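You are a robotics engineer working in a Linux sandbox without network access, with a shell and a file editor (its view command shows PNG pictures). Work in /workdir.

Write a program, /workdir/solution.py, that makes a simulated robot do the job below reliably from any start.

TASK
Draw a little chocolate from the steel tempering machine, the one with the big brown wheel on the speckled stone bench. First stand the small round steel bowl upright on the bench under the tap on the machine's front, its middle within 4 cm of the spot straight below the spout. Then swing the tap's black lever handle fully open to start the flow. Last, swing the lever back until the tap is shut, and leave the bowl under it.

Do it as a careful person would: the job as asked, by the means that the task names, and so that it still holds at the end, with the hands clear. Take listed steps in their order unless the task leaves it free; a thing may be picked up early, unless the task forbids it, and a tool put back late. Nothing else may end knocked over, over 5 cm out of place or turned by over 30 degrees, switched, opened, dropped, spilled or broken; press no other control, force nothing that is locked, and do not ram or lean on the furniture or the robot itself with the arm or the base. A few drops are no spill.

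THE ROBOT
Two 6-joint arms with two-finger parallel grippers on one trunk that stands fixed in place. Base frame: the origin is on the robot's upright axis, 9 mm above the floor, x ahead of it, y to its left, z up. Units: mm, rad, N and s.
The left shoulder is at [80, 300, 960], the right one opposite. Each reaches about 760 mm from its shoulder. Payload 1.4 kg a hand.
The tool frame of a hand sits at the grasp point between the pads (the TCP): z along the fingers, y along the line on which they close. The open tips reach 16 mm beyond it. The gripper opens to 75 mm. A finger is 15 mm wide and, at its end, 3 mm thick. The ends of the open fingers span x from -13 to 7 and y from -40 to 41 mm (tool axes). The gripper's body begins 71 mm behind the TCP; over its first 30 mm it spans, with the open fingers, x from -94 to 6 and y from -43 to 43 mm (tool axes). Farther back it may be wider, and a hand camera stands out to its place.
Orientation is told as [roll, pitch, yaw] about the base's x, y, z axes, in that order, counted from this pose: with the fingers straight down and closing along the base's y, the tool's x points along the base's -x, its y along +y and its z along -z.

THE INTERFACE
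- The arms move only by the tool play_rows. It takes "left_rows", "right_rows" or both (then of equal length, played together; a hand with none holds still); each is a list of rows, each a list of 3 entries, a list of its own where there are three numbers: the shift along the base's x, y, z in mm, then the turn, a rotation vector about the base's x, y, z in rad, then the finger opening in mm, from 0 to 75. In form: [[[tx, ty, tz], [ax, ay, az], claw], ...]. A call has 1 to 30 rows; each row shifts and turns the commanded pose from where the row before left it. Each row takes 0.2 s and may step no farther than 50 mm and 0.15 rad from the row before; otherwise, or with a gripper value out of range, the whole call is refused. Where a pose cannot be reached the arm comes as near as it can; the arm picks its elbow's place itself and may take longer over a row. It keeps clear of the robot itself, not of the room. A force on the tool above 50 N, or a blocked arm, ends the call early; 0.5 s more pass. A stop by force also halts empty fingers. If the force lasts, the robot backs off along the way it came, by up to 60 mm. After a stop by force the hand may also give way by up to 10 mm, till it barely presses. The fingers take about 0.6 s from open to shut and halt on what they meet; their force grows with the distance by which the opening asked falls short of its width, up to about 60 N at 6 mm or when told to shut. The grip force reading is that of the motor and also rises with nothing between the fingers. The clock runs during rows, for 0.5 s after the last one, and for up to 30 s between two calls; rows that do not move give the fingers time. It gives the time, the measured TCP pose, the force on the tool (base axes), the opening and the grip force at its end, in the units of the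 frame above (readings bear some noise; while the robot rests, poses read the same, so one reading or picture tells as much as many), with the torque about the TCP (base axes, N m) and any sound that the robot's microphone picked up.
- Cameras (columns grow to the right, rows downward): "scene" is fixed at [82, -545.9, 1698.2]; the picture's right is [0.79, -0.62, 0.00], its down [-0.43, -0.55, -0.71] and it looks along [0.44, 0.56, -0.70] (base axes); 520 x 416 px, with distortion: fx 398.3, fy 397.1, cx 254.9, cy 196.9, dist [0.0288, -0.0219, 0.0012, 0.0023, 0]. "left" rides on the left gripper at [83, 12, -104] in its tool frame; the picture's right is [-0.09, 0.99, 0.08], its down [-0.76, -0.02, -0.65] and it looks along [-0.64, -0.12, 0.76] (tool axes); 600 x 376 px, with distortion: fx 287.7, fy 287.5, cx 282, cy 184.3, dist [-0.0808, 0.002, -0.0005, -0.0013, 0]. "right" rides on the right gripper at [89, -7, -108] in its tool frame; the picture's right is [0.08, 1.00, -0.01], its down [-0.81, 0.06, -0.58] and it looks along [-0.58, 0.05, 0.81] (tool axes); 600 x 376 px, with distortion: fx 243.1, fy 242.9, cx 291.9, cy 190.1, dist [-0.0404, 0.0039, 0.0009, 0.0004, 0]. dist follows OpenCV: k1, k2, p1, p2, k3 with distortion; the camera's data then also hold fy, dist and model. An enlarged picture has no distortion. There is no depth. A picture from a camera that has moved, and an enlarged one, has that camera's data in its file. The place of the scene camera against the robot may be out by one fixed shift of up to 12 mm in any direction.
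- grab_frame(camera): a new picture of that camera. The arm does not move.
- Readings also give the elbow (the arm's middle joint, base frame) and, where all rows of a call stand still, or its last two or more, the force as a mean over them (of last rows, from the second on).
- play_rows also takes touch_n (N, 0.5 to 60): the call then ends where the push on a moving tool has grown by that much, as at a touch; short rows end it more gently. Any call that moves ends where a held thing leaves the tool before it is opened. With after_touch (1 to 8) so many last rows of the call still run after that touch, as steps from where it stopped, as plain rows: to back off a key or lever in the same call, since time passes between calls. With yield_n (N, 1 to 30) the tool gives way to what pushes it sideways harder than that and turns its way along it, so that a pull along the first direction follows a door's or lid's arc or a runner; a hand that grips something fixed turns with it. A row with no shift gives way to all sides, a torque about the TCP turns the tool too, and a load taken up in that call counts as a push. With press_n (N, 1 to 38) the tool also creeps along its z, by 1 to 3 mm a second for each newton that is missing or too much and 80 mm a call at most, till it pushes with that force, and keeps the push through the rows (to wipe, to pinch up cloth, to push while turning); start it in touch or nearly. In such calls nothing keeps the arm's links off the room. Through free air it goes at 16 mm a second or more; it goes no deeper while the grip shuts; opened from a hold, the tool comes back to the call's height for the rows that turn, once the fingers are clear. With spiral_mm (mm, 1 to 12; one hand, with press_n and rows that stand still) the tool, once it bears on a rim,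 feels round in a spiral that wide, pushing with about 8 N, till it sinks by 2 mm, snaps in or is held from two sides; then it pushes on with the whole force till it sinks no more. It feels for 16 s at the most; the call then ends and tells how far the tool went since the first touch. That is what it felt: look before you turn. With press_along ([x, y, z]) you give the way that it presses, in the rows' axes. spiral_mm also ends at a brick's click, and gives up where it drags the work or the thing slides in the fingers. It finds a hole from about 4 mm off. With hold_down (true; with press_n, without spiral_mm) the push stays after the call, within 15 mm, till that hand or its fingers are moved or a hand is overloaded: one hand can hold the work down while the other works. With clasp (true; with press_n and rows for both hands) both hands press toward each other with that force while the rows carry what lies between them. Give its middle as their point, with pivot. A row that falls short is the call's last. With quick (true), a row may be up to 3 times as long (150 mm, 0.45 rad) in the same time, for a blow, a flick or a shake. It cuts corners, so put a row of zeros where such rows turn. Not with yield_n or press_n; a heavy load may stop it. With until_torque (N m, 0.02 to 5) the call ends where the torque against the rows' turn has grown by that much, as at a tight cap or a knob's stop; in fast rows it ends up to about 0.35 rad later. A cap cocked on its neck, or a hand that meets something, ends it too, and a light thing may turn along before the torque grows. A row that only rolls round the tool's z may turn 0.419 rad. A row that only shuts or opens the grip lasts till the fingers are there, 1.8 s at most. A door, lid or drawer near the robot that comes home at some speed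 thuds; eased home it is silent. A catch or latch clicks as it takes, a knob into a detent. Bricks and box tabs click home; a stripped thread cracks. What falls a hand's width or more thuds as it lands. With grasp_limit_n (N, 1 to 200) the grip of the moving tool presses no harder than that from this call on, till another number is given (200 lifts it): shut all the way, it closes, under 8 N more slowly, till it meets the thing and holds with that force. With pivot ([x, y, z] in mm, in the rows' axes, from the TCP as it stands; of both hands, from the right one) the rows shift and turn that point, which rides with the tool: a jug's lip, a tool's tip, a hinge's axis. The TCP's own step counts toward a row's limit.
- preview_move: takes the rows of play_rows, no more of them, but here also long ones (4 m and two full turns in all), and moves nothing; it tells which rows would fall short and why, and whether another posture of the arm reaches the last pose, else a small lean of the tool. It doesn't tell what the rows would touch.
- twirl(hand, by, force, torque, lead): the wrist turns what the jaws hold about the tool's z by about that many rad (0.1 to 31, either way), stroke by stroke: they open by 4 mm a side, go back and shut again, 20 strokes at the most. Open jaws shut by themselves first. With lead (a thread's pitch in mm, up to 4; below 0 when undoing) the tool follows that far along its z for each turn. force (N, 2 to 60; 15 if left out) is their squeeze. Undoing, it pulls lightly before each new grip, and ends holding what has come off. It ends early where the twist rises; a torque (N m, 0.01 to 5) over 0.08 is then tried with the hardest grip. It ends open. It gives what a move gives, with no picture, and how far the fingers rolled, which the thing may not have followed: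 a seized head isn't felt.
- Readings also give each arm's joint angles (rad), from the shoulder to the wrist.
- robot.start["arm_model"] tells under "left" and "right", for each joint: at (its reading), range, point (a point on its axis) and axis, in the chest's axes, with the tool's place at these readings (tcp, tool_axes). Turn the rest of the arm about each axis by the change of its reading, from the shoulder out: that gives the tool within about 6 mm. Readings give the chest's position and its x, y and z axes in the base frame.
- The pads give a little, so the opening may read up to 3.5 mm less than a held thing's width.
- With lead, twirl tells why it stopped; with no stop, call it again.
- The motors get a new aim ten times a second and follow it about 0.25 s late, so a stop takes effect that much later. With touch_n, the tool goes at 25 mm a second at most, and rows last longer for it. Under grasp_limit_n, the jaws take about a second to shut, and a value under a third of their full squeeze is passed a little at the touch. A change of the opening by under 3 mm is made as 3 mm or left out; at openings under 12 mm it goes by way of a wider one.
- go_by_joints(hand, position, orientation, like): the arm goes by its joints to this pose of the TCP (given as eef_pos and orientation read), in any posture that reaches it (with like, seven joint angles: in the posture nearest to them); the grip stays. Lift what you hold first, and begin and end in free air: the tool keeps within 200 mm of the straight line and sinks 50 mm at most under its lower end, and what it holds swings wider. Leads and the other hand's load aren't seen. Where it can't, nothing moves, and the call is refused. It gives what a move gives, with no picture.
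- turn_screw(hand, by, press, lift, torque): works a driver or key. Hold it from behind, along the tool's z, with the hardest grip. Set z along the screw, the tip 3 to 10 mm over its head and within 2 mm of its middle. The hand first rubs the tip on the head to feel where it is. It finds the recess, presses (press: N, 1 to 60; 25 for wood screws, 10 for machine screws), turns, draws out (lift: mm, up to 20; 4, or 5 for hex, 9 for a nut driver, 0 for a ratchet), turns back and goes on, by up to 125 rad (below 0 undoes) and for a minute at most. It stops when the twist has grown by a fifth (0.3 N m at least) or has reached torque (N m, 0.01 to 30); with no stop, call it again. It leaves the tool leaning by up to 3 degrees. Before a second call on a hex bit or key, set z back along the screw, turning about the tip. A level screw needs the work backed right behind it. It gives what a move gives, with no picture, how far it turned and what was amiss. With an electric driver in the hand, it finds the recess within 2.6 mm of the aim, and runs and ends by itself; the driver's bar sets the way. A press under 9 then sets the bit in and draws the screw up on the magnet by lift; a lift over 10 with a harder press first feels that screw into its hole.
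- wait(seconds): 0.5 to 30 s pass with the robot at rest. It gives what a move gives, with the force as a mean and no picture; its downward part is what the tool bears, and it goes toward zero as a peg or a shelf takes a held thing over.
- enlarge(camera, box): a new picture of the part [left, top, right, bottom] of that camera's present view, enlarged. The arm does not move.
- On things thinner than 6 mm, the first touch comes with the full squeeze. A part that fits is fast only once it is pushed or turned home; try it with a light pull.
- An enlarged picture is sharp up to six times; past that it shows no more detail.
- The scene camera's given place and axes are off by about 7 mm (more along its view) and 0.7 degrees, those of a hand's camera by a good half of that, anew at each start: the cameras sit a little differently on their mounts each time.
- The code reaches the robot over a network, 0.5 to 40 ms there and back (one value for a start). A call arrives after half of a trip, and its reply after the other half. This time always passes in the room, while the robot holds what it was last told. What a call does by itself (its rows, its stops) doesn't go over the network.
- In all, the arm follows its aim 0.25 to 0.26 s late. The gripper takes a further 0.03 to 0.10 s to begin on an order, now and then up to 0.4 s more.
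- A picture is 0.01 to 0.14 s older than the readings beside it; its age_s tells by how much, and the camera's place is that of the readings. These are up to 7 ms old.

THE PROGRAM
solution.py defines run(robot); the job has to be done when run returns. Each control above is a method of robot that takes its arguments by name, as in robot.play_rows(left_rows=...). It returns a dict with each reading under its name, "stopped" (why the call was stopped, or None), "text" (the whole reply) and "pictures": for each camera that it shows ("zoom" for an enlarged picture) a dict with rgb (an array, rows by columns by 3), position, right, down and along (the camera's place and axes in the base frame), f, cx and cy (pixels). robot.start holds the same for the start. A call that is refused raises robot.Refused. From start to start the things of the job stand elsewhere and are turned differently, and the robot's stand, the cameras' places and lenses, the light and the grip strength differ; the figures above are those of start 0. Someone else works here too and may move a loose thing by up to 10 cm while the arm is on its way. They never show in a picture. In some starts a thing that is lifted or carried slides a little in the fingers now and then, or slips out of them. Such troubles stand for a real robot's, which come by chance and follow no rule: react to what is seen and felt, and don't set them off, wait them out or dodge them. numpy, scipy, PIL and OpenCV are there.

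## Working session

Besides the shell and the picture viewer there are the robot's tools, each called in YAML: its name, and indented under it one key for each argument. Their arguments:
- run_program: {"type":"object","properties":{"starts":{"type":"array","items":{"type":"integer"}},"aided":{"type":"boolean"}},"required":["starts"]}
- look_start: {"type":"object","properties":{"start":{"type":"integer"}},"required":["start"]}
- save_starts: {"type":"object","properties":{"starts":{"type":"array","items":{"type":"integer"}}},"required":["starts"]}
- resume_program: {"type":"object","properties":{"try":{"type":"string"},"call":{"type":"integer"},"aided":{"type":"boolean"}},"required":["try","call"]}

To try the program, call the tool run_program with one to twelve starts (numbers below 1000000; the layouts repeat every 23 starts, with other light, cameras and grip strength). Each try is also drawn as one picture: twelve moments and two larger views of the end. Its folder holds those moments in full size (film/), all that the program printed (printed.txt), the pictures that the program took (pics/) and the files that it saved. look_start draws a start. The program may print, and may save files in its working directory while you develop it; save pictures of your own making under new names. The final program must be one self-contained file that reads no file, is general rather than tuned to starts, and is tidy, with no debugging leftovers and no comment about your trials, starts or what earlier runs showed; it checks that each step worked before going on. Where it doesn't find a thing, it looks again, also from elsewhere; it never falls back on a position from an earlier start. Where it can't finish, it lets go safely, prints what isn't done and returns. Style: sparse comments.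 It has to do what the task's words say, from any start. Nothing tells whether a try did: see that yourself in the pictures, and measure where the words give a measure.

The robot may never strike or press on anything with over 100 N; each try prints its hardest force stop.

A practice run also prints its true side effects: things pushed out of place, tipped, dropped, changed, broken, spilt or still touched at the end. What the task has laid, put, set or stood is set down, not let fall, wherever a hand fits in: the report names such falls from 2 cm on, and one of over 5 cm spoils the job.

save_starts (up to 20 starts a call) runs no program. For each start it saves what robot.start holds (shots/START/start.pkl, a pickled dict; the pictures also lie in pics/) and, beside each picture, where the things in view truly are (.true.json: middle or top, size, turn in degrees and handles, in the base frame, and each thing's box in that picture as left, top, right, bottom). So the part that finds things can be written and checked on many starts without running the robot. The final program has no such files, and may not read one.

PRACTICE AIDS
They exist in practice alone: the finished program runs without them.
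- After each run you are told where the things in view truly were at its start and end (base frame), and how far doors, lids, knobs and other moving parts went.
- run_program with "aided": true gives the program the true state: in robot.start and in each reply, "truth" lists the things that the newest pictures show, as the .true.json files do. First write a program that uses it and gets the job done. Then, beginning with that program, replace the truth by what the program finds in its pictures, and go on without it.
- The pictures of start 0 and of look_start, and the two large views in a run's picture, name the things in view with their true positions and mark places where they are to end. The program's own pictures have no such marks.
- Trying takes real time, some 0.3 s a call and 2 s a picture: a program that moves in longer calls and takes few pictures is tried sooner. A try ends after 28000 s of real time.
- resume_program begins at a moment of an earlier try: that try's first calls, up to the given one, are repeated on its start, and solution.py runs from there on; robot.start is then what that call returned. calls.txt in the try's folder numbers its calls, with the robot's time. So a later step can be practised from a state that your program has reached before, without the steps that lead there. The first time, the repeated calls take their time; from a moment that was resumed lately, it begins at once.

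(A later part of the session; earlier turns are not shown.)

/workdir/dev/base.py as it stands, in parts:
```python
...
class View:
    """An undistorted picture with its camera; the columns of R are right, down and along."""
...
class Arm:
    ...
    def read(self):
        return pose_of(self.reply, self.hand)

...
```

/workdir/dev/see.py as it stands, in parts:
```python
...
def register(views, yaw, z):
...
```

```bash
cd /workdir && ls && ls dev tmp runs && cat dev/kin.py && cat dev/base.py
```

```text
dev
pics
runs
shots
solution.py
start0
tmp
dev:
__pycache__
arm0.py
base.py
kin.py
see.py

runs:
002_start1
004_start0
005_start0
006_start23
007_start0
007_start16
007_start17
007_start4
008_start21
008_start44
009_start21
009_start44
010_start1
010_start10
010_start11
010_start12
010_start13
010_start14
010_start23
010_start27
010_start3
010_start5
010_start8
010_start9

tmp:
a.png
b.png
m.png
m0.png
m1.png
m2.png
m3.png
mont.py
tile.py
v1.py
v2.py
v3.py
v4.py
v5.py
import numpy as np
from scipy.spatial.transform import Rotation as Rot

UP = np.array([0.0, 0.0, 1.0])
DOWN_POSE = np.diag([-1.0, 1.0, -1.0])
SIDE = {"left": 1.0, "right": -1.0}
UPPER, FORE, BEND, WRIST, HAND, OFFSET = 264.0, 252.3, 0.2407, 74.1, 166.2, 44.0
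LIMITS = np.array([[-2.5, 2.5], [-1.536, 2.059], [0.3, 3.054], [-1.536, 1.536], [-1.536, 1.536], [-2.059, 2.059]])


def unit(v):
    v = np.asarray(v, float)
    return v / np.maximum(np.linalg.norm(v, axis=-1, keepdims=True), 1e-9)


def turn(rotvec):
    return Rot.from_rotvec(rotvec).as_matrix()


def rotvec(R):
    return Rot.from_matrix(R).as_rotvec()


def dot(a, b):
    return np.sum(a * b, axis=-1)


def arm_base(hand):
    return np.array([60.0, 300.0 * SIDE[hand], 960.0])


def heading(a):
    return np.stack([np.cos(a), np.sin(a), np.zeros_like(a)], -1)


def forward(hand, q):
    """TCP place and axes for joints (swing, shoulder, elbow, wrist pitch, wrist yaw, roll)."""
    out = heading(q[0])
    side = np.cross(UP, out)
    along = lambda a: np.sin(a) * out + np.cos(a) * UP
    d = along(q[1] + q[2] + q[3])
    wrist = arm_base(hand) + 20 * out + UPPER * along(q[1]) + FORE * along(q[1] + q[2] - BEND) + WRIST * d
    z = np.cos(q[4]) * d + np.sin(q[4]) * side
    x = turn(q[5] * z) @ np.cross(side, d)
    return wrist + HAND * z + OFFSET * x, np.stack([x, np.cross(z, x), z], -1)


def inverse(hand, p, R):
    """Joints, their least distance from a limit (below 0: out of reach) and the link ends."""
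    x, z = R[..., 0], R[..., 2]
    base = arm_base(hand)
    w5 = p - OFFSET * x - HAND * z
    swing = np.arctan2(w5[..., 1] - base[1], w5[..., 0] - base[0])
    out = heading(swing)
    side = np.cross(UP, out)
    yaw = np.arcsin(np.clip(dot(z, side), -1, 1))
    d = unit(z - dot(z, side)[..., None] * side)
    w4 = w5 - WRIST * d
    shoulder = base + 20 * out
    r, h = dot(w4 - shoulder, out), w4[..., 2] - base[2]
    span = np.hypot(r, h)
    fold = np.arccos(np.clip((span**2 - UPPER**2 - FORE**2) / (2 * UPPER * FORE), -1, 1))
    lean = np.arctan2(r, h) - np.arctan2(FORE * np.sin(fold), UPPER + FORE * np.cos(fold))
    pitch = np.pi / 2 - np.arctan2(d[..., 2], dot(d, out))
    x0 = np.cross(side, d)
    roll = np.arctan2(dot(np.cross(x0, x), z), dot(x0, x))
    q = np.stack([swing, lean, fold + BEND, pitch - lean - fold - BEND, yaw, roll], -1)
    margin = np.minimum(q - LIMITS[:, 0], LIMITS[:, 1] - q).min(-1)
    margin = np.minimum(margin, (dot(w5 - base, out) - 60) / 200)
    elbow = shoulder + UPPER * (np.sin(lean)[..., None] * out + np.cos(lean)[..., None] * UP)
    return q, margin, (shoulder, elbow, w4, w5)


def pose_of(r, hand):
    return np.array(r[hand + "_eef_pos"], float), Rot.from_euler("xyz", r[hand + "_orientation"]).as_matrix() @ DOWN_POSE
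import cv2
import numpy as np
from kin import *

RAISED = np.array([0.0, 0.0, 1.62, 1.48, 0.0, 0.0])
PARKED = np.array([0.0, -0.4, 1.1, 1.48, 0.0, 0.0])


class Trouble(Exception):
    pass


class View:
    """An undistorted picture with its camera; the columns of R are right, down and along."""

    def __init__(self, rgb, f, centre, p, R):
        self.rgb, self.f, self.centre, self.p, self.R = rgb, f, np.asarray(centre, float), p, R
        self.read = (p, R)
        self.clear = np.ones(rgb.shape[:2], np.uint8)

    @classmethod
    def of(cls, pic):
        R = np.stack([pic["right"], pic["down"], pic["along"]], 1)
        return cls(pic["rgb"], pic["f"], (pic["cx"], pic["cy"]), np.array(pic["position"], float), turn(rotvec(R)))

    def project(self, P):
        d = (P - self.p) @ self.R
        uv = self.centre + self.f * d[..., :2] / np.maximum(d[..., 2:], 1.0)
        return np.where(d[..., 2:] > 1.0, uv, -1e4)

    def rays(self, uv):
        d = (uv - self.centre) / self.f
        return np.concatenate([d, np.ones_like(d[..., :1])], -1) @ self.R.T

    def on_level(self, uv, z):
        d = self.rays(uv)
        return self.p + d * (z - self.p[2]) / np.minimum(d[..., 2:], -1e-3)


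def mosaic(robot, camera, tiles=3):
    """The camera's whole view, pieced together from enlarged parts."""
    h, w = robot.start["pictures"][camera]["rgb"].shape[:2]
    parts = []
    for i in range(tiles):
        for j in range(tiles):
            box = [max(0, j * w / tiles - 3), max(0, i * h / tiles - 3), min(w, (j + 1) * w / tiles + 3), min(h, (i + 1) * h / tiles + 3)]
            parts.append(View.of(robot.enlarge(camera=camera, box=box)["pictures"]["zoom"]))
    return parts


class Arm:
    def __init__(self, robot, hand):
        self.robot, self.hand, self.reply = robot, hand, robot.start
        self.p, self.R = self.read()
        self.opening = 75.0
        self.lens = View.of(robot.start["pictures"][hand])
        self.eye = (self.R.T @ (self.lens.p - self.p), self.R.T @ self.lens.R)

    def read(self):
        return pose_of(self.reply, self.hand)

    def play(self, poses, step=40.0, opening=None, **options):
        if opening is not None:
            self.opening = float(opening)
        rows, p, R = [], self.p, self.R
        for p1, R1 in poses:
            shift, twist = p1 - p, rotvec(R1 @ R.T)
            n = int(max(1, np.ceil(np.linalg.norm(shift) / step), np.ceil(np.linalg.norm(twist) / 0.145)))
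            rows += [[(shift / n).tolist(), (twist / n).tolist(), self.opening]] * n
            p, R = p1, R1
        for i in range(0, len(rows), 30):
            self.reply = self.robot.play_rows(**{self.hand + "_rows": rows[i:i + 30]}, **options)
            if self.reply["stopped"] or "out of reach" in self.reply["text"]:
                print(self.reply["text"])
                self.p, self.R = self.read()
                return False
        self.p, self.R = p, R
        return True

    def joints(self):
        return inverse(self.hand, self.p, self.R)[0]

    def swing(self, *goals, opening=None):
        q0, poses = self.joints(), []
        for q in goals:
            n = max(1, int(np.ceil(np.linalg.norm(q - q0) / 0.12)))
            poses += [forward(self.hand, q0 + (q - q0) * k / n) for k in range(1, n + 1)]
            q0 = q
        return self.play(poses, 48.0, opening)


def lookouts(arm, yaw, count, spread=1.0):
    """High postures from which the hand's camera takes in the bench and the tap between them."""
    inward, left = heading(np.float64(yaw)), heading(np.float64(yaw + np.pi / 2))
    targets = [a * inward + b * spread * left + c * UP for a in (470, 570, 670, 770) for b in np.linspace(-330, 510, 13) for c in (850, 980)]
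    targets += [680 * inward + b * spread * left + c * UP for b in np.linspace(-200, 150, 8) for c in (1030, 1120, 1210, 1300)]
    targets = np.array(targets)
    h, w = arm.lens.rgb.shape[:2]
    options = []
    for swing in np.arange(-1.2, 1.21, 0.2):
        for roll in (-1.95, -1.55, 1.55, 1.95):
            for bend in np.arange(-1.2, 1.21, 0.2):
                q = np.array([swing, -0.12, 0.7, 1.48, bend, roll])
                p, R = forward(arm.hand, q)
                view = View(arm.lens.rgb[:1, :1], arm.lens.f, arm.lens.centre, p + R @ arm.eye[0], R @ arm.eye[1])
                ends = np.array([p, view.p])
                if (ends @ left).max() > 450 or (ends @ inward).max() > 480 or (ends[:, 1] * SIDE[arm.hand]).min() < 20 or ends[:, 0].min() < 30:
                    continue
                uv, tip = view.project(targets), view.project(p + 16 * R[:, 2])
                room = np.minimum(uv, [w, min(h, tip[1] + 0.35 * view.f)] - uv).min(-1)
                room = np.minimum(room, np.abs(uv[:, 0] - tip[0]) - 0.8 * (uv[:, 1] - tip[1]))
                options.append((q, view.p, np.clip(room / 30, 0, 1), 1 / np.linalg.norm(targets - view.p, axis=1)))
    chosen = []
    for _ in range(count):
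        def gain(option):
            _, eye, seen, sharp = option
            new = np.prod([1 - s * np.interp(np.linalg.norm(eye - e), [0, 300], [0.95, 0.5]) for _, e, s, _ in chosen], 0)
            return np.sum(seen * sharp * new)
        chosen.append(max(options, key=gain))
    return sorted((c[0] for c in chosen), key=lambda q: q[5])


def stitch(parts):
    f = min(v.f for v in parts) * 1.1
    spans = [np.array([-v.centre, v.rgb.shape[1::-1] - v.centre - 1]) * f / v.f for v in parts]
    low, high = np.min(spans, (0, 1)), np.max(spans, (0, 1))
    size = tuple((high - low).astype(int))
    total, weight = np.zeros(size[::-1] + (3,), np.float32), np.zeros(size[::-1], np.float32)
    for v, span in zip(parts, spans):
        h, w = v.rgb.shape[:2]
        fade = np.outer(np.bartlett(h), np.bartlett(w)).astype(np.float32)
        A = np.c_[np.eye(2) * f / v.f, span[0] - low]
        fade = cv2.warpAffine(fade, A, size)
        total += fade[..., None] * cv2.warpAffine(v.rgb, A, size, flags=cv2.INTER_CUBIC, borderMode=cv2.BORDER_REPLICATE)
        weight += fade
    view = View((total / np.maximum(weight, 1e-9)[..., None] + 0.5).astype(np.uint8), f, -low, parts[-1].p, parts[-1].R)
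    view.clear = (weight > 0).astype(np.uint8)
    return view
```

```bash
cd /workdir && cat dev/see.py && cat solution.py && cat dev/arm0.py && cat tmp/v4.py && cat tmp/tile.py
```

```text
from base import *
from scipy import ndimage
from scipy.optimize import least_squares
from scipy.spatial import cKDTree


def blur(image, sigma):
    return cv2.GaussianBlur(image, (0, 0), sigma)


def disc(radius):
    return cv2.getStructuringElement(cv2.MORPH_ELLIPSE, (2 * radius + 1, 2 * radius + 1))


class Sheet:
    """A level grid along the bench: rows run away from the robot, columns to its left."""

    def __init__(self, yaw, z, deep=(330, 1030), wide=(-640, 640), cell=1.25):
        self.yaw, self.z, self.cell = yaw, z, cell
        self.inward, self.left = heading(np.float64(yaw)), heading(np.float64(yaw + np.pi / 2))
        self.origin = deep[0] * self.inward + wide[0] * self.left + z * UP
        self.size = (int((wide[1] - wide[0]) / cell), int((deep[1] - deep[0]) / cell))

    def points(self, uv):
        return self.origin + self.cell * (uv[..., :1] * self.left + uv[..., 1:] * self.inward)

    def cells(self, P):
        return (P - self.origin) @ np.stack([self.left, self.inward], 1) / self.cell

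    def to_picture(self, view, lift=0.0):
        K = np.array([[view.f, 0, view.centre[0]], [0, view.f, view.centre[1]], [0, 0, 1]])
        return K @ view.R.T @ np.stack([self.left * self.cell, self.inward * self.cell, self.origin + lift * UP - view.p], 1)

    def warp(self, view, image, lift=0.0):
        H = self.to_picture(view, lift)
        flat = cv2.warpPerspective(image, H, self.size, flags=cv2.INTER_LINEAR | cv2.WARP_INVERSE_MAP)
        flat[np.add.outer(H[2, 1] * np.arange(self.size[1]), H[2, 0] * np.arange(self.size[0])) + H[2, 2] < 1] = 0
        return flat

    def grain(self, view):
        """The fine pattern of the bench as seen from above, and its strength."""
        grey = np.log(self.warp(view, view.rgb.mean(2, dtype=np.float32)) + 12)
        seen = cv2.erode(self.warp(view, view.clear), disc(4))
        band = (blur(grey, 1.0 / self.cell) - blur(grey, 4.0 / self.cell)) * seen
        strength = np.sqrt(blur(band**2, 5.0 / self.cell))
        return band / (strength + 0.02), strength


def speckled(grain, cell):
    """Where the pattern is strong in every direction."""
    gx, gy = cv2.Sobel(grain, cv2.CV_32F, 1, 0, scale=0.125 / cell), cv2.Sobel(grain, cv2.CV_32F, 0, 1, scale=0.125 / cell)
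    xx, yy, xy = (blur(m, 5.0 / cell) for m in (gx * gx, gy * gy, gx * gy))
    weakest = (xx + yy) / 2 - np.hypot((xx - yy) / 2, xy)
    return cv2.morphologyEx((weakest > 0.025).astype(np.uint8), cv2.MORPH_OPEN, disc(int(16 / cell)))


def features(grain, mask):
    image = np.clip(128 + 55 * grain, 0, 255).astype(np.uint8)
    smooth = np.abs(blur(grain, 1.5))
    ys, xs = np.nonzero((smooth == cv2.dilate(smooth, disc(4))) & (mask > 0))
    if len(xs) < 20:
        return np.zeros((0, 2)), None
    keys, marks = cv2.SIFT_create().compute(image, [cv2.KeyPoint(float(x), float(y), 4.0, 0.0) for x, y in zip(xs, ys)])
    return np.array([k.pt for k in keys]), unit(marks - marks.mean(0)).astype(np.float32)


def match(a, b, reach):
    if len(a[0]) == 0 or len(b[0]) == 0:
        return None
    likeness = a[1] @ b[1].T
    best = likeness.argmax(1)
    mine = np.arange(len(best))
    good = mine[(likeness.argmax(0)[best] == mine) & (np.linalg.norm(a[0] - b[0][best], axis=1) < reach)]
    good = good[np.argsort(-likeness[good, best[good]])[:1200]]
    if len(good) < 25:
        return None
    pa, pb = a[0][good], b[0][best[good]]
    joint = np.c_[pa / 40, (pb - pa) / 10]
    backed = cKDTree(joint).query_ball_point(joint, 1.0, return_length=True) >= 3
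    if backed.sum() < 25:
        return None
    pa, pb = pa[backed], pb[backed]
    H, inside = cv2.findHomography(pa, pb, cv2.RANSAC, 2.0, maxIters=4000)
    if H is None or inside.sum() < 25:
        return None
    inside = inside.ravel() > 0
    return pa[inside], pb[inside]


def track(a, b):
    """Sub-pixel pairs between two patterns that nearly coincide."""
    alike = blur(blur(a, 1.0) * blur(b, 1.0), 6.0) > 0.12
    ys, xs = np.nonzero(alike[8::16, 8::16])
    if len(xs) < 12:
        return None
    pa = np.stack([xs, ys], 1).astype(np.float32) * 16 + 8
    ia, ib = (np.clip(128 + 55 * g, 0, 255).astype(np.uint8) for g in (a, b))
    pb, found, _ = cv2.calcOpticalFlowPyrLK(ia, ib, pa, None, winSize=(19, 19), maxLevel=0)
    good = (found.ravel() > 0) & (np.linalg.norm(pa - pb, axis=1) < 2.5)
    return (pa[good], pb[good]) if good.sum() >= 12 else None


def adjust(views, links, z, free, level_free):
    """Moves the free views, and the bench's height, till linked pixels meet on the bench."""
    def misfit(x):
        errors = []
        for k, i in enumerate(free):
            v, d = views[i], x[1 + 6 * k:7 + 6 * k]
            v.p, v.R = v.read[0] + d[:3] * v.doubt[0], turn(d[3:] * v.doubt[1]) @ v.read[1]
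            errors.append(d)
        level = z + x[0] * level_free
        for i, j, ua, ub in links:
            gap = (views[i].on_level(ua, level) - views[j].on_level(ub, level))[:, :2].ravel()
            gap *= (views[i].read[0][2] - z) / (views[i].p[2] - level) / 0.7
            errors.append(gap / (1 + gap**2 / 4) ** 0.25)
        return np.concatenate(errors + [x[:1] / 500])

    x = np.concatenate([[0.0]] + [np.r_[(v.p - v.read[0]) / v.doubt[0], rotvec(v.R @ v.read[1].T) / v.doubt[1]] for v in (views[i] for i in free)])
    fit = least_squares(misfit, x, method="lm", max_nfev=40 * len(x), xtol=1e-5, ftol=1e-5)
    misfit(fit.x)
    return z + fit.x[0] * level_free


def link(views, sheet, i, j, pair):
    every = max(1, len(pair[0]) // 120)
    return i, j, views[i].project(sheet.points(pair[0][::every])), views[j].project(sheet.points(pair[1][::every]))


def register(views, yaw, z):
    for fine in (False, False, True):
        sheet = Sheet(yaw, z)
        grains = [sheet.grain(v)[0] for v in views]
        marks = grains if fine else [features(g, speckled(g, sheet.cell)) for g in grains]
        links = []
        for i in range(len(views)):
            for j in range(i):
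                pair = track(marks[i], marks[j]) if fine else match(marks[i], marks[j], 300)
                if pair:
                    links.append(link(views, sheet, i, j, pair))
        z = adjust(views, links, z, range(len(views)), True)
    return z


def rough_yaw(scene):
    """The way from the robot to the nearest edge of the speckled bench."""
    sheet = Sheet(0.0, 910.0, (-200, 1100), (-950, 950), 1.5)
    grain, strength = sheet.grain(scene)
    mask = speckled(grain, sheet.cell) & (strength > 0.035)
    mask = cv2.morphologyEx(mask, cv2.MORPH_OPEN, disc(20))
    count, labels, stats, _ = cv2.connectedComponentsWithStats(mask)
    if count < 2:
        return None
    top = (labels == 1 + stats[1:, 4].argmax()).astype(np.uint8)
    ys, xs = np.nonzero(top > cv2.erode(top, disc(1)))
    real = cv2.erode(sheet.warp(scene, scene.clear), disc(12))[ys, xs] > 0
    yaws = np.radians(np.arange(-70.0, 71.0))
    depth = sheet.points(np.stack([xs, ys], 1)) @ heading(yaws).T
    nearest = depth.min(0)
    straight = (depth[real] < nearest + 12).sum(0)
    return yaws[np.argmax(straight + 2 * np.minimum(nearest, 300) + 0.2 * nearest)]
import sys; sys.path.insert(0,'/workdir/dev')
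from see import *
import pickle,time
np.set_printoptions(precision=2,suppress=True,linewidth=200)
def run(robot):
    t0=time.time()
    arms={h:Arm(robot,h) for h in SIDE}
    for a in arms.values():
        q=a.joints(); r=RAISED.copy(); r[[0,5]]=q[[0,5]]; r2=PARKED.copy(); r2[[0,5]]=q[[0,5]]
        a.swing(r,r2,PARKED,opening=0)
    out={'truth':list(robot.start.get('truth',[])),'views':[],'eyes':{h:a.eye for h,a in arms.items()},'start':robot.start}
    def snap(c):
        v=stitch(mosaic(robot,c)); v.c=c; v.pose=arms[c].read() if c in arms else None; out['views'].append(v.__dict__)
        for t in robot.grab_frame(camera=c).get('truth',[]):
            if t not in out['truth']: out['truth'].append(t)
        return v
    yaw=rough_yaw(snap('scene')); out['yaw']=yaw; print('yaw',np.degrees(yaw))
    for h,a in arms.items():
        for q in lookouts(a,yaw,3):
            a.swing(q); snap(h)
        a.swing(PARKED)
    pickle.dump(out,open('survey.pkl','wb'))
import numpy as np
from kin import *
np.set_printoptions(precision=3,suppress=True,linewidth=200)
class Arm:
    def __init__(s,robot,hand):
        s.robot,s.hand=robot,hand
        s.r=robot.start
        s.p,s.R=pose_of(s.r,hand); s.op=75
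    def play(s,poses,step=40,**kw):
        rows=[];p,R=s.p,s.R
        for it in poses:
            p1,R1=it[:2]
            if len(it)>2: s.op=it[2]
            n=int(max(1,np.ceil(np.linalg.norm(p1-p)/step),np.ceil(np.linalg.norm(rotvec(R1@R.T))/0.14)))
            rows+=[[((p1-p)/n).tolist(),(rotvec(R1@R.T)/n).tolist(),s.op]]*n
            p,R=p1,R1
        for i in range(0,len(rows),30):
            s.r=r=s.robot.play_rows(**{s.hand+'_rows':rows[i:i+30]},**kw)
            if r['stopped']: break
        s.p,s.R=p,R
        h=s.hand
        p,R=pose_of(r,h)
        print(h,r['t'],r['stopped'],p,'err',p-s.p,rotvec(R@s.R.T),'F',r[h+'_force'],r[h+'_opening'],r[h+'_grasp_force'],[l for l in r['text'].split('\n') if not l.startswith(('left_','right_','t:','chest','left joints','right joints'))])
        if r['stopped'] or 'out of reach' in r['text']: s.p,s.R=p,R
        return r
    def goq(s,q):
        q=np.array(q);q0=inverse(s.hand,s.p,s.R)[0]
        n=int(np.ceil(np.abs(q-q0).max()/0.1))
        return s.play([forward(s.hand,q0+(q-q0)*k/n) for k in range(1,n+1)])
    def gop(s,p,R):
        q,m,_=inverse(s.hand,p,R); print('margin',m,q)
        return s.goq(q)
def proj(pic,P):
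    d=np.asarray(P,float)-pic['position']
    return np.stack([pic['cx']+pic['f']*(d@pic['right'])/(d@pic['along']),pic['cy']+pic['f']*(d@pic['down'])/(d@pic['along'])],-1)
def zoom(robot,P,size,cam='scene',pic=None):
    pic=pic or robot.start['pictures']['scene']
    u,v=proj(pic,P); w=size/2*pic['f']/((np.asarray(P)-pic['position'])@pic['along'])
    H,W=pic['rgb'].shape[:2]
    try: return robot.enlarge(camera=cam,box=[max(0,u-w),max(0,v-w*.8),min(W,u+w),min(H,v+w*.8)])
    except robot.Refused as e: print(e)
def thing(r,name):
    for t in r['truth']:
        if name in t['name']: return t
def grasp(c,rad,zr,az,beta,gamma,sg,depth=8):
    u=heading(np.float64(az)); t=np.cross(UP,u)
    w=-np.cos(beta)*UP-np.sin(beta)*u; m=np.cos(beta)*u-np.sin(beta)*UP
    z=np.cos(gamma)*w+np.sin(gamma)*t; y=sg*m
    return np.array([c[0],c[1],zr])+u*(rad-3)+depth*w, np.stack([np.cross(y,z),y,z],1)
import sys; sys.path[:0]=['/workdir/dev','/workdir/tmp']
from see import *; from tile import tile; import pickle,time
np.set_printoptions(precision=1,suppress=True,linewidth=200)
for s in (21,44):
    d=pickle.load(open(f'runs/009_start{s}/survey.pkl','rb'))
    tr={t['name']:t for t in d['truth']}
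    n=np.cross(UP,unit(tr['chocolate tempering machine tap']['axis'])); z=tr['ganache bowl']['foot_top_z'][0]
    yaw=np.arctan2(n[1],n[0]); views=[]
    for c,parts,ps in d['views'][:10]:
        v=stitch(parts); v.doubt=(8,0.012) if c=='scene' else (8,0.06); v.c=c; v.pose=ps.get(c); views.append(v)
    t=time.time(); ze=register(views,yaw,910); print(s,'z',z,ze,time.time()-t)
    for v in views:
        dR=v.R@v.read[1].T
        print(v.c,v.p-v.read[0],np.degrees(rotvec(dR)), *(['tcp', v.p+dR@(v.pose[0]-v.read[0])-v.pose[0], 'tool rot',np.degrees(v.pose[1].T@rotvec(dR)),inverse(v.c,*v.pose)[0]] if v.pose else []))
    V=[v for v in views if v.c=='right' and np.abs(v.p-v.read[0]).max()>0.01]
    def res(x,V=V):
        o=[]
        for v in V:
            q=inverse('right',*v.pose)[0]
            p,R=forward('right',q+x[:6]*0.04)
            e=v.pose[1].T@(v.read[0]-v.pose[0])+x[6:9]*3; E=turn(x[9:12]*0.005)@v.pose[1].T@v.read[1]
            o.append(np.r_[p+R@e-v.p+x[12:15]*6,np.degrees(rotvec(R@E@v.R.T))*3])
        return np.concatenate(o+[x])
    f=least_squares(res,np.zeros(15)); print('dq deg',np.degrees(f.x[:6]*.04),'mount',f.x[6:9]*3,'frame',f.x[12:]*6); print(f.fun[:-15].reshape(-1,6))
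import cv2,numpy as np,sys
def tile(ims,out,cols=3,scale=1):
    H=max(i.shape[0] for i in ims);W=max(i.shape[1] for i in ims)
    ims=[i if i.ndim==3 else cv2.cvtColor(i,cv2.COLOR_GRAY2BGR) for i in ims]
    ims=[cv2.copyMakeBorder(i,0,H-i.shape[0]+2,0,W-i.shape[1]+2,cv2.BORDER_CONSTANT) for i in ims]
    while len(ims)%cols:ims.append(np.zeros_like(ims[0]))
    m=np.vstack([np.hstack(ims[i:i+cols]) for i in range(0,len(ims),cols)])
    if scale!=1:m=cv2.resize(m,None,fx=scale,fy=scale,interpolation=cv2.INTER_AREA if scale<1 else cv2.INTER_CUBIC)
    cv2.imwrite(out,m)
if __name__=='__main__':
    tile([cv2.imread(f) for f in sys.argv[3:]],sys.argv[1],int(sys.argv[2]))
```

View /workdir/start0/pics/000_scene.png

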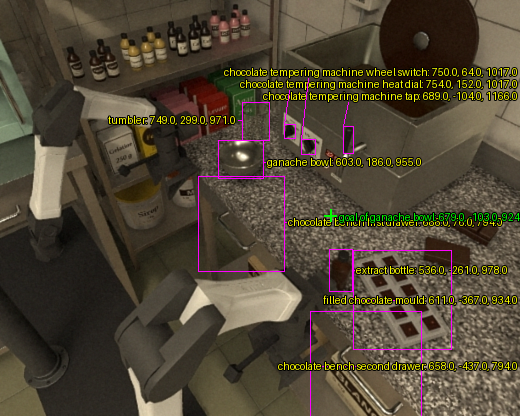

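```bash
cd /workdir && cat > tmp/reg.py <<'E'
import sys; sys.path[:0]=['/workdir/dev','/workdir/tmp']
from see import *; import pickle,time,glob,os
np.set_printoptions(precision=1,suppress=True,linewidth=200)
os.makedirs('tmp/reg',exist_ok=True)
for f in sorted(glob.glob(sys.argv[1]+'/survey.pkl')):
    s=int(f.split('start')[1].split('/')[0])
    d=pickle.load(open(f,'rb'))
    tr={t['name']:t for t in d['truth']}
    views=[]
    for x in d['views']:
        v=View.__new__(View); v.__dict__.update(x); v.doubt=(8,0.012) if v.c=='scene' else (8,0.06); views.append(v)
    t=time.time(); ze=register(views,d['yaw'],910)
    z=tr['ganache bowl']['foot_top_z'][0] if 'ganache bowl' in tr else None
    print(s,'z',z,round(ze,1),round(time.time()-t,1),[v.rgb.shape[:2] for v in views[:2]],np.array([np.linalg.norm(v.p-v.read[0]) for v in views]))
    d['views']=[v.__dict__ for v in views]; d['z']=ze
    pickle.dump(d,open(f'tmp/reg/{s}.pkl','wb'))
E
python tmp/reg.py 'runs/010_*'; python -c "
import pickle
d=pickle.load(open('/workdir/tmp/reg/23.pkl','rb'))
for t in d['truth']: print(t)
" | cut -c1-420 | head -30; df -h /workdir | tail -1
```

```text
1 z 980.0 978.6 3.7 [(1323, 1659), (1183, 1905)] [ 8.3  2.8  4.3  5.  12.3  8.6 13.1]
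10 z 900.0 900.6 3.5 [(1323, 1656), (1172, 1884)] [15.7  4.6  4.3  5.7 14.2 15.9  9.3]
11 z 900.0 896.5 3.8 [(1320, 1650), (1177, 1874)] [11.6  8.1  5.9  5.6  3.2  4.4  3. ]
12 z 956.0 953.4 3.8 [(1317, 1653), (1184, 1881)] [ 5.5  7.  10.   8.6 12.   8.5 14.7]
13 z 897.0 898.1 4.0 [(1324, 1658), (1144, 1828)] [ 5.6 11.5  3.8  5.6  8.  14.2  7.6]
14 z 815.0 821.3 3.4 [(1321, 1652), (1126, 1793)] [13.1  8.3  2.4  5.2  5.   9.7 14.1]
23 z 924.0 922.2 3.6 [(1320, 1659), (1182, 1885)] [ 2.3 15.8  6.9  9.1 15.1  9.8 14.4]
27 z 1006.0 1007.9 4.1 [(1314, 1650), (1179, 1891)] [ 7.4 13.9  3.5  8.9 17.1 16.1 13.1]
3 z 936.0 934.3 3.6 [(1322, 1656), (1183, 1904)] [17.2 21.  15.9 17.4 12.2 14.2 17.5]
5 z 948.0 938.8 3.3 [(1323, 1658), (1183, 1861)] [ 7.5  8.5 11.5 10.9  7.9  8.1  3.1]
8 z 869.0 874.6 3.5 [(1320, 1648), (1106, 1739)] [11.1  4.5  6.6  5.2 15.6  7.9 10.8]
9 z 857.0 857.7 3.0 [(1323, 1661), (1124, 1765)] [ 5.5 12.5  4.4  7.   4.5  3.   4.3]
{'name': 'ganache bowl', 'centre': [603.0, 186.0, 955.0], 'size': [124.0, 124.0, 63.0], 'yaw': 77.0, 'tilt': 0, 'foot_top_z': [924.0, 986.0]}
{'name': 'spot under the chocolate tap', 'top': [679.0, -103.0, 924.0], 'size': [104.0, 104.0], 'yaw': -93.0}
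{'name': 'chocolate tempering machine tap', 'centre': [689.0, -104.0, 1166.0], 'handles': [[689.0, -104.0, 1172.0]], 'moves': 'turns', 'axis': [-0.05, -1.0, 0.0], 'pivot': [689.0, -104.0, 1128.0], 'now': 0.0, 'shut_open': [0.0, 50.0]}
{'name': 'extract bottle', 'centre': [536.0, -261.0, 978.0], 'size': [43.0, 43.0, 109.0], 'yaw': 116.0, 'tilt': 0, 'foot_top_z': [924.0, 1032.0]}
{'name': 'filled chocolate mould', 'centre': [611.0, -367.0, 934.0], 'size': [207.0, 104.0, 21.0], 'yaw': 68.0, 'tilt': 0, 'foot_top_z': [924.0, 944.0]}
{'name': 'tumbler', 'centre': [749.0, 299.0, 971.0], 'size': [83.0, 81.0, 95.0], 'yaw': -176.0, 'tilt': 0, 'foot_top_z': [924.0, 1019.0]}
{'name': 'chocolate bench first drawer', 'centre': [686.0, 76.0, 794.0], 'handles': [[486.0, 86.0, 813.0]], 'moves': 'slides', 'axis': [-1.0, 0.05, 0.0], 'now': 0.0, 'shut_open': [0.0, 365.0]}
{'name': 'chocolate bench second drawer', 'centre': [658.0, -437.0, 794.0], 'handles': [[458.0, -426.0, 813.0]], 'moves': 'slides', 'axis': [-1.0, 0.05, 0.0], 'now': 0.0, 'shut_open': [0.0, 365.0]}
{'name': 'chocolate tempering machine heat dial', 'centre': [754.0, 152.0, 1017.0], 'handles': [[746.0, 153.0, 1017.0]], 'moves': 'turns', 'axis': [1.0, -0.05, 0.0], 'pivot': [765.0, 152.0, 1017.0], 'now': 60.0, 'shut_open': [0.0, 120.0]}
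{'name': 'chocolate tempering machine wheel switch', 'centre': [750.0, 64.0, 1017.0], 'handles': [[742.0, 65.0, 1017.0]], 'moves': 'turns', 'axis': [1.0, -0.05, 0.0], 'pivot': [760.0, 64.0, 1017.0], 'now': 0.0, 'shut_open': [0.0, 90.0]}
{'name': 'ice cream churn stop button', 'centre': [162.0, 697.0, 1330.0], 'handles': [[162.0, 693.0, 1330.0]], 'moves': 'slides', 'axis': [0.05, 1.0, 0.0], 'now': -0.0, 'shut_open': [0.0, 4.0]}
/dev/vda        252G  4.1G   78G   5% /
```

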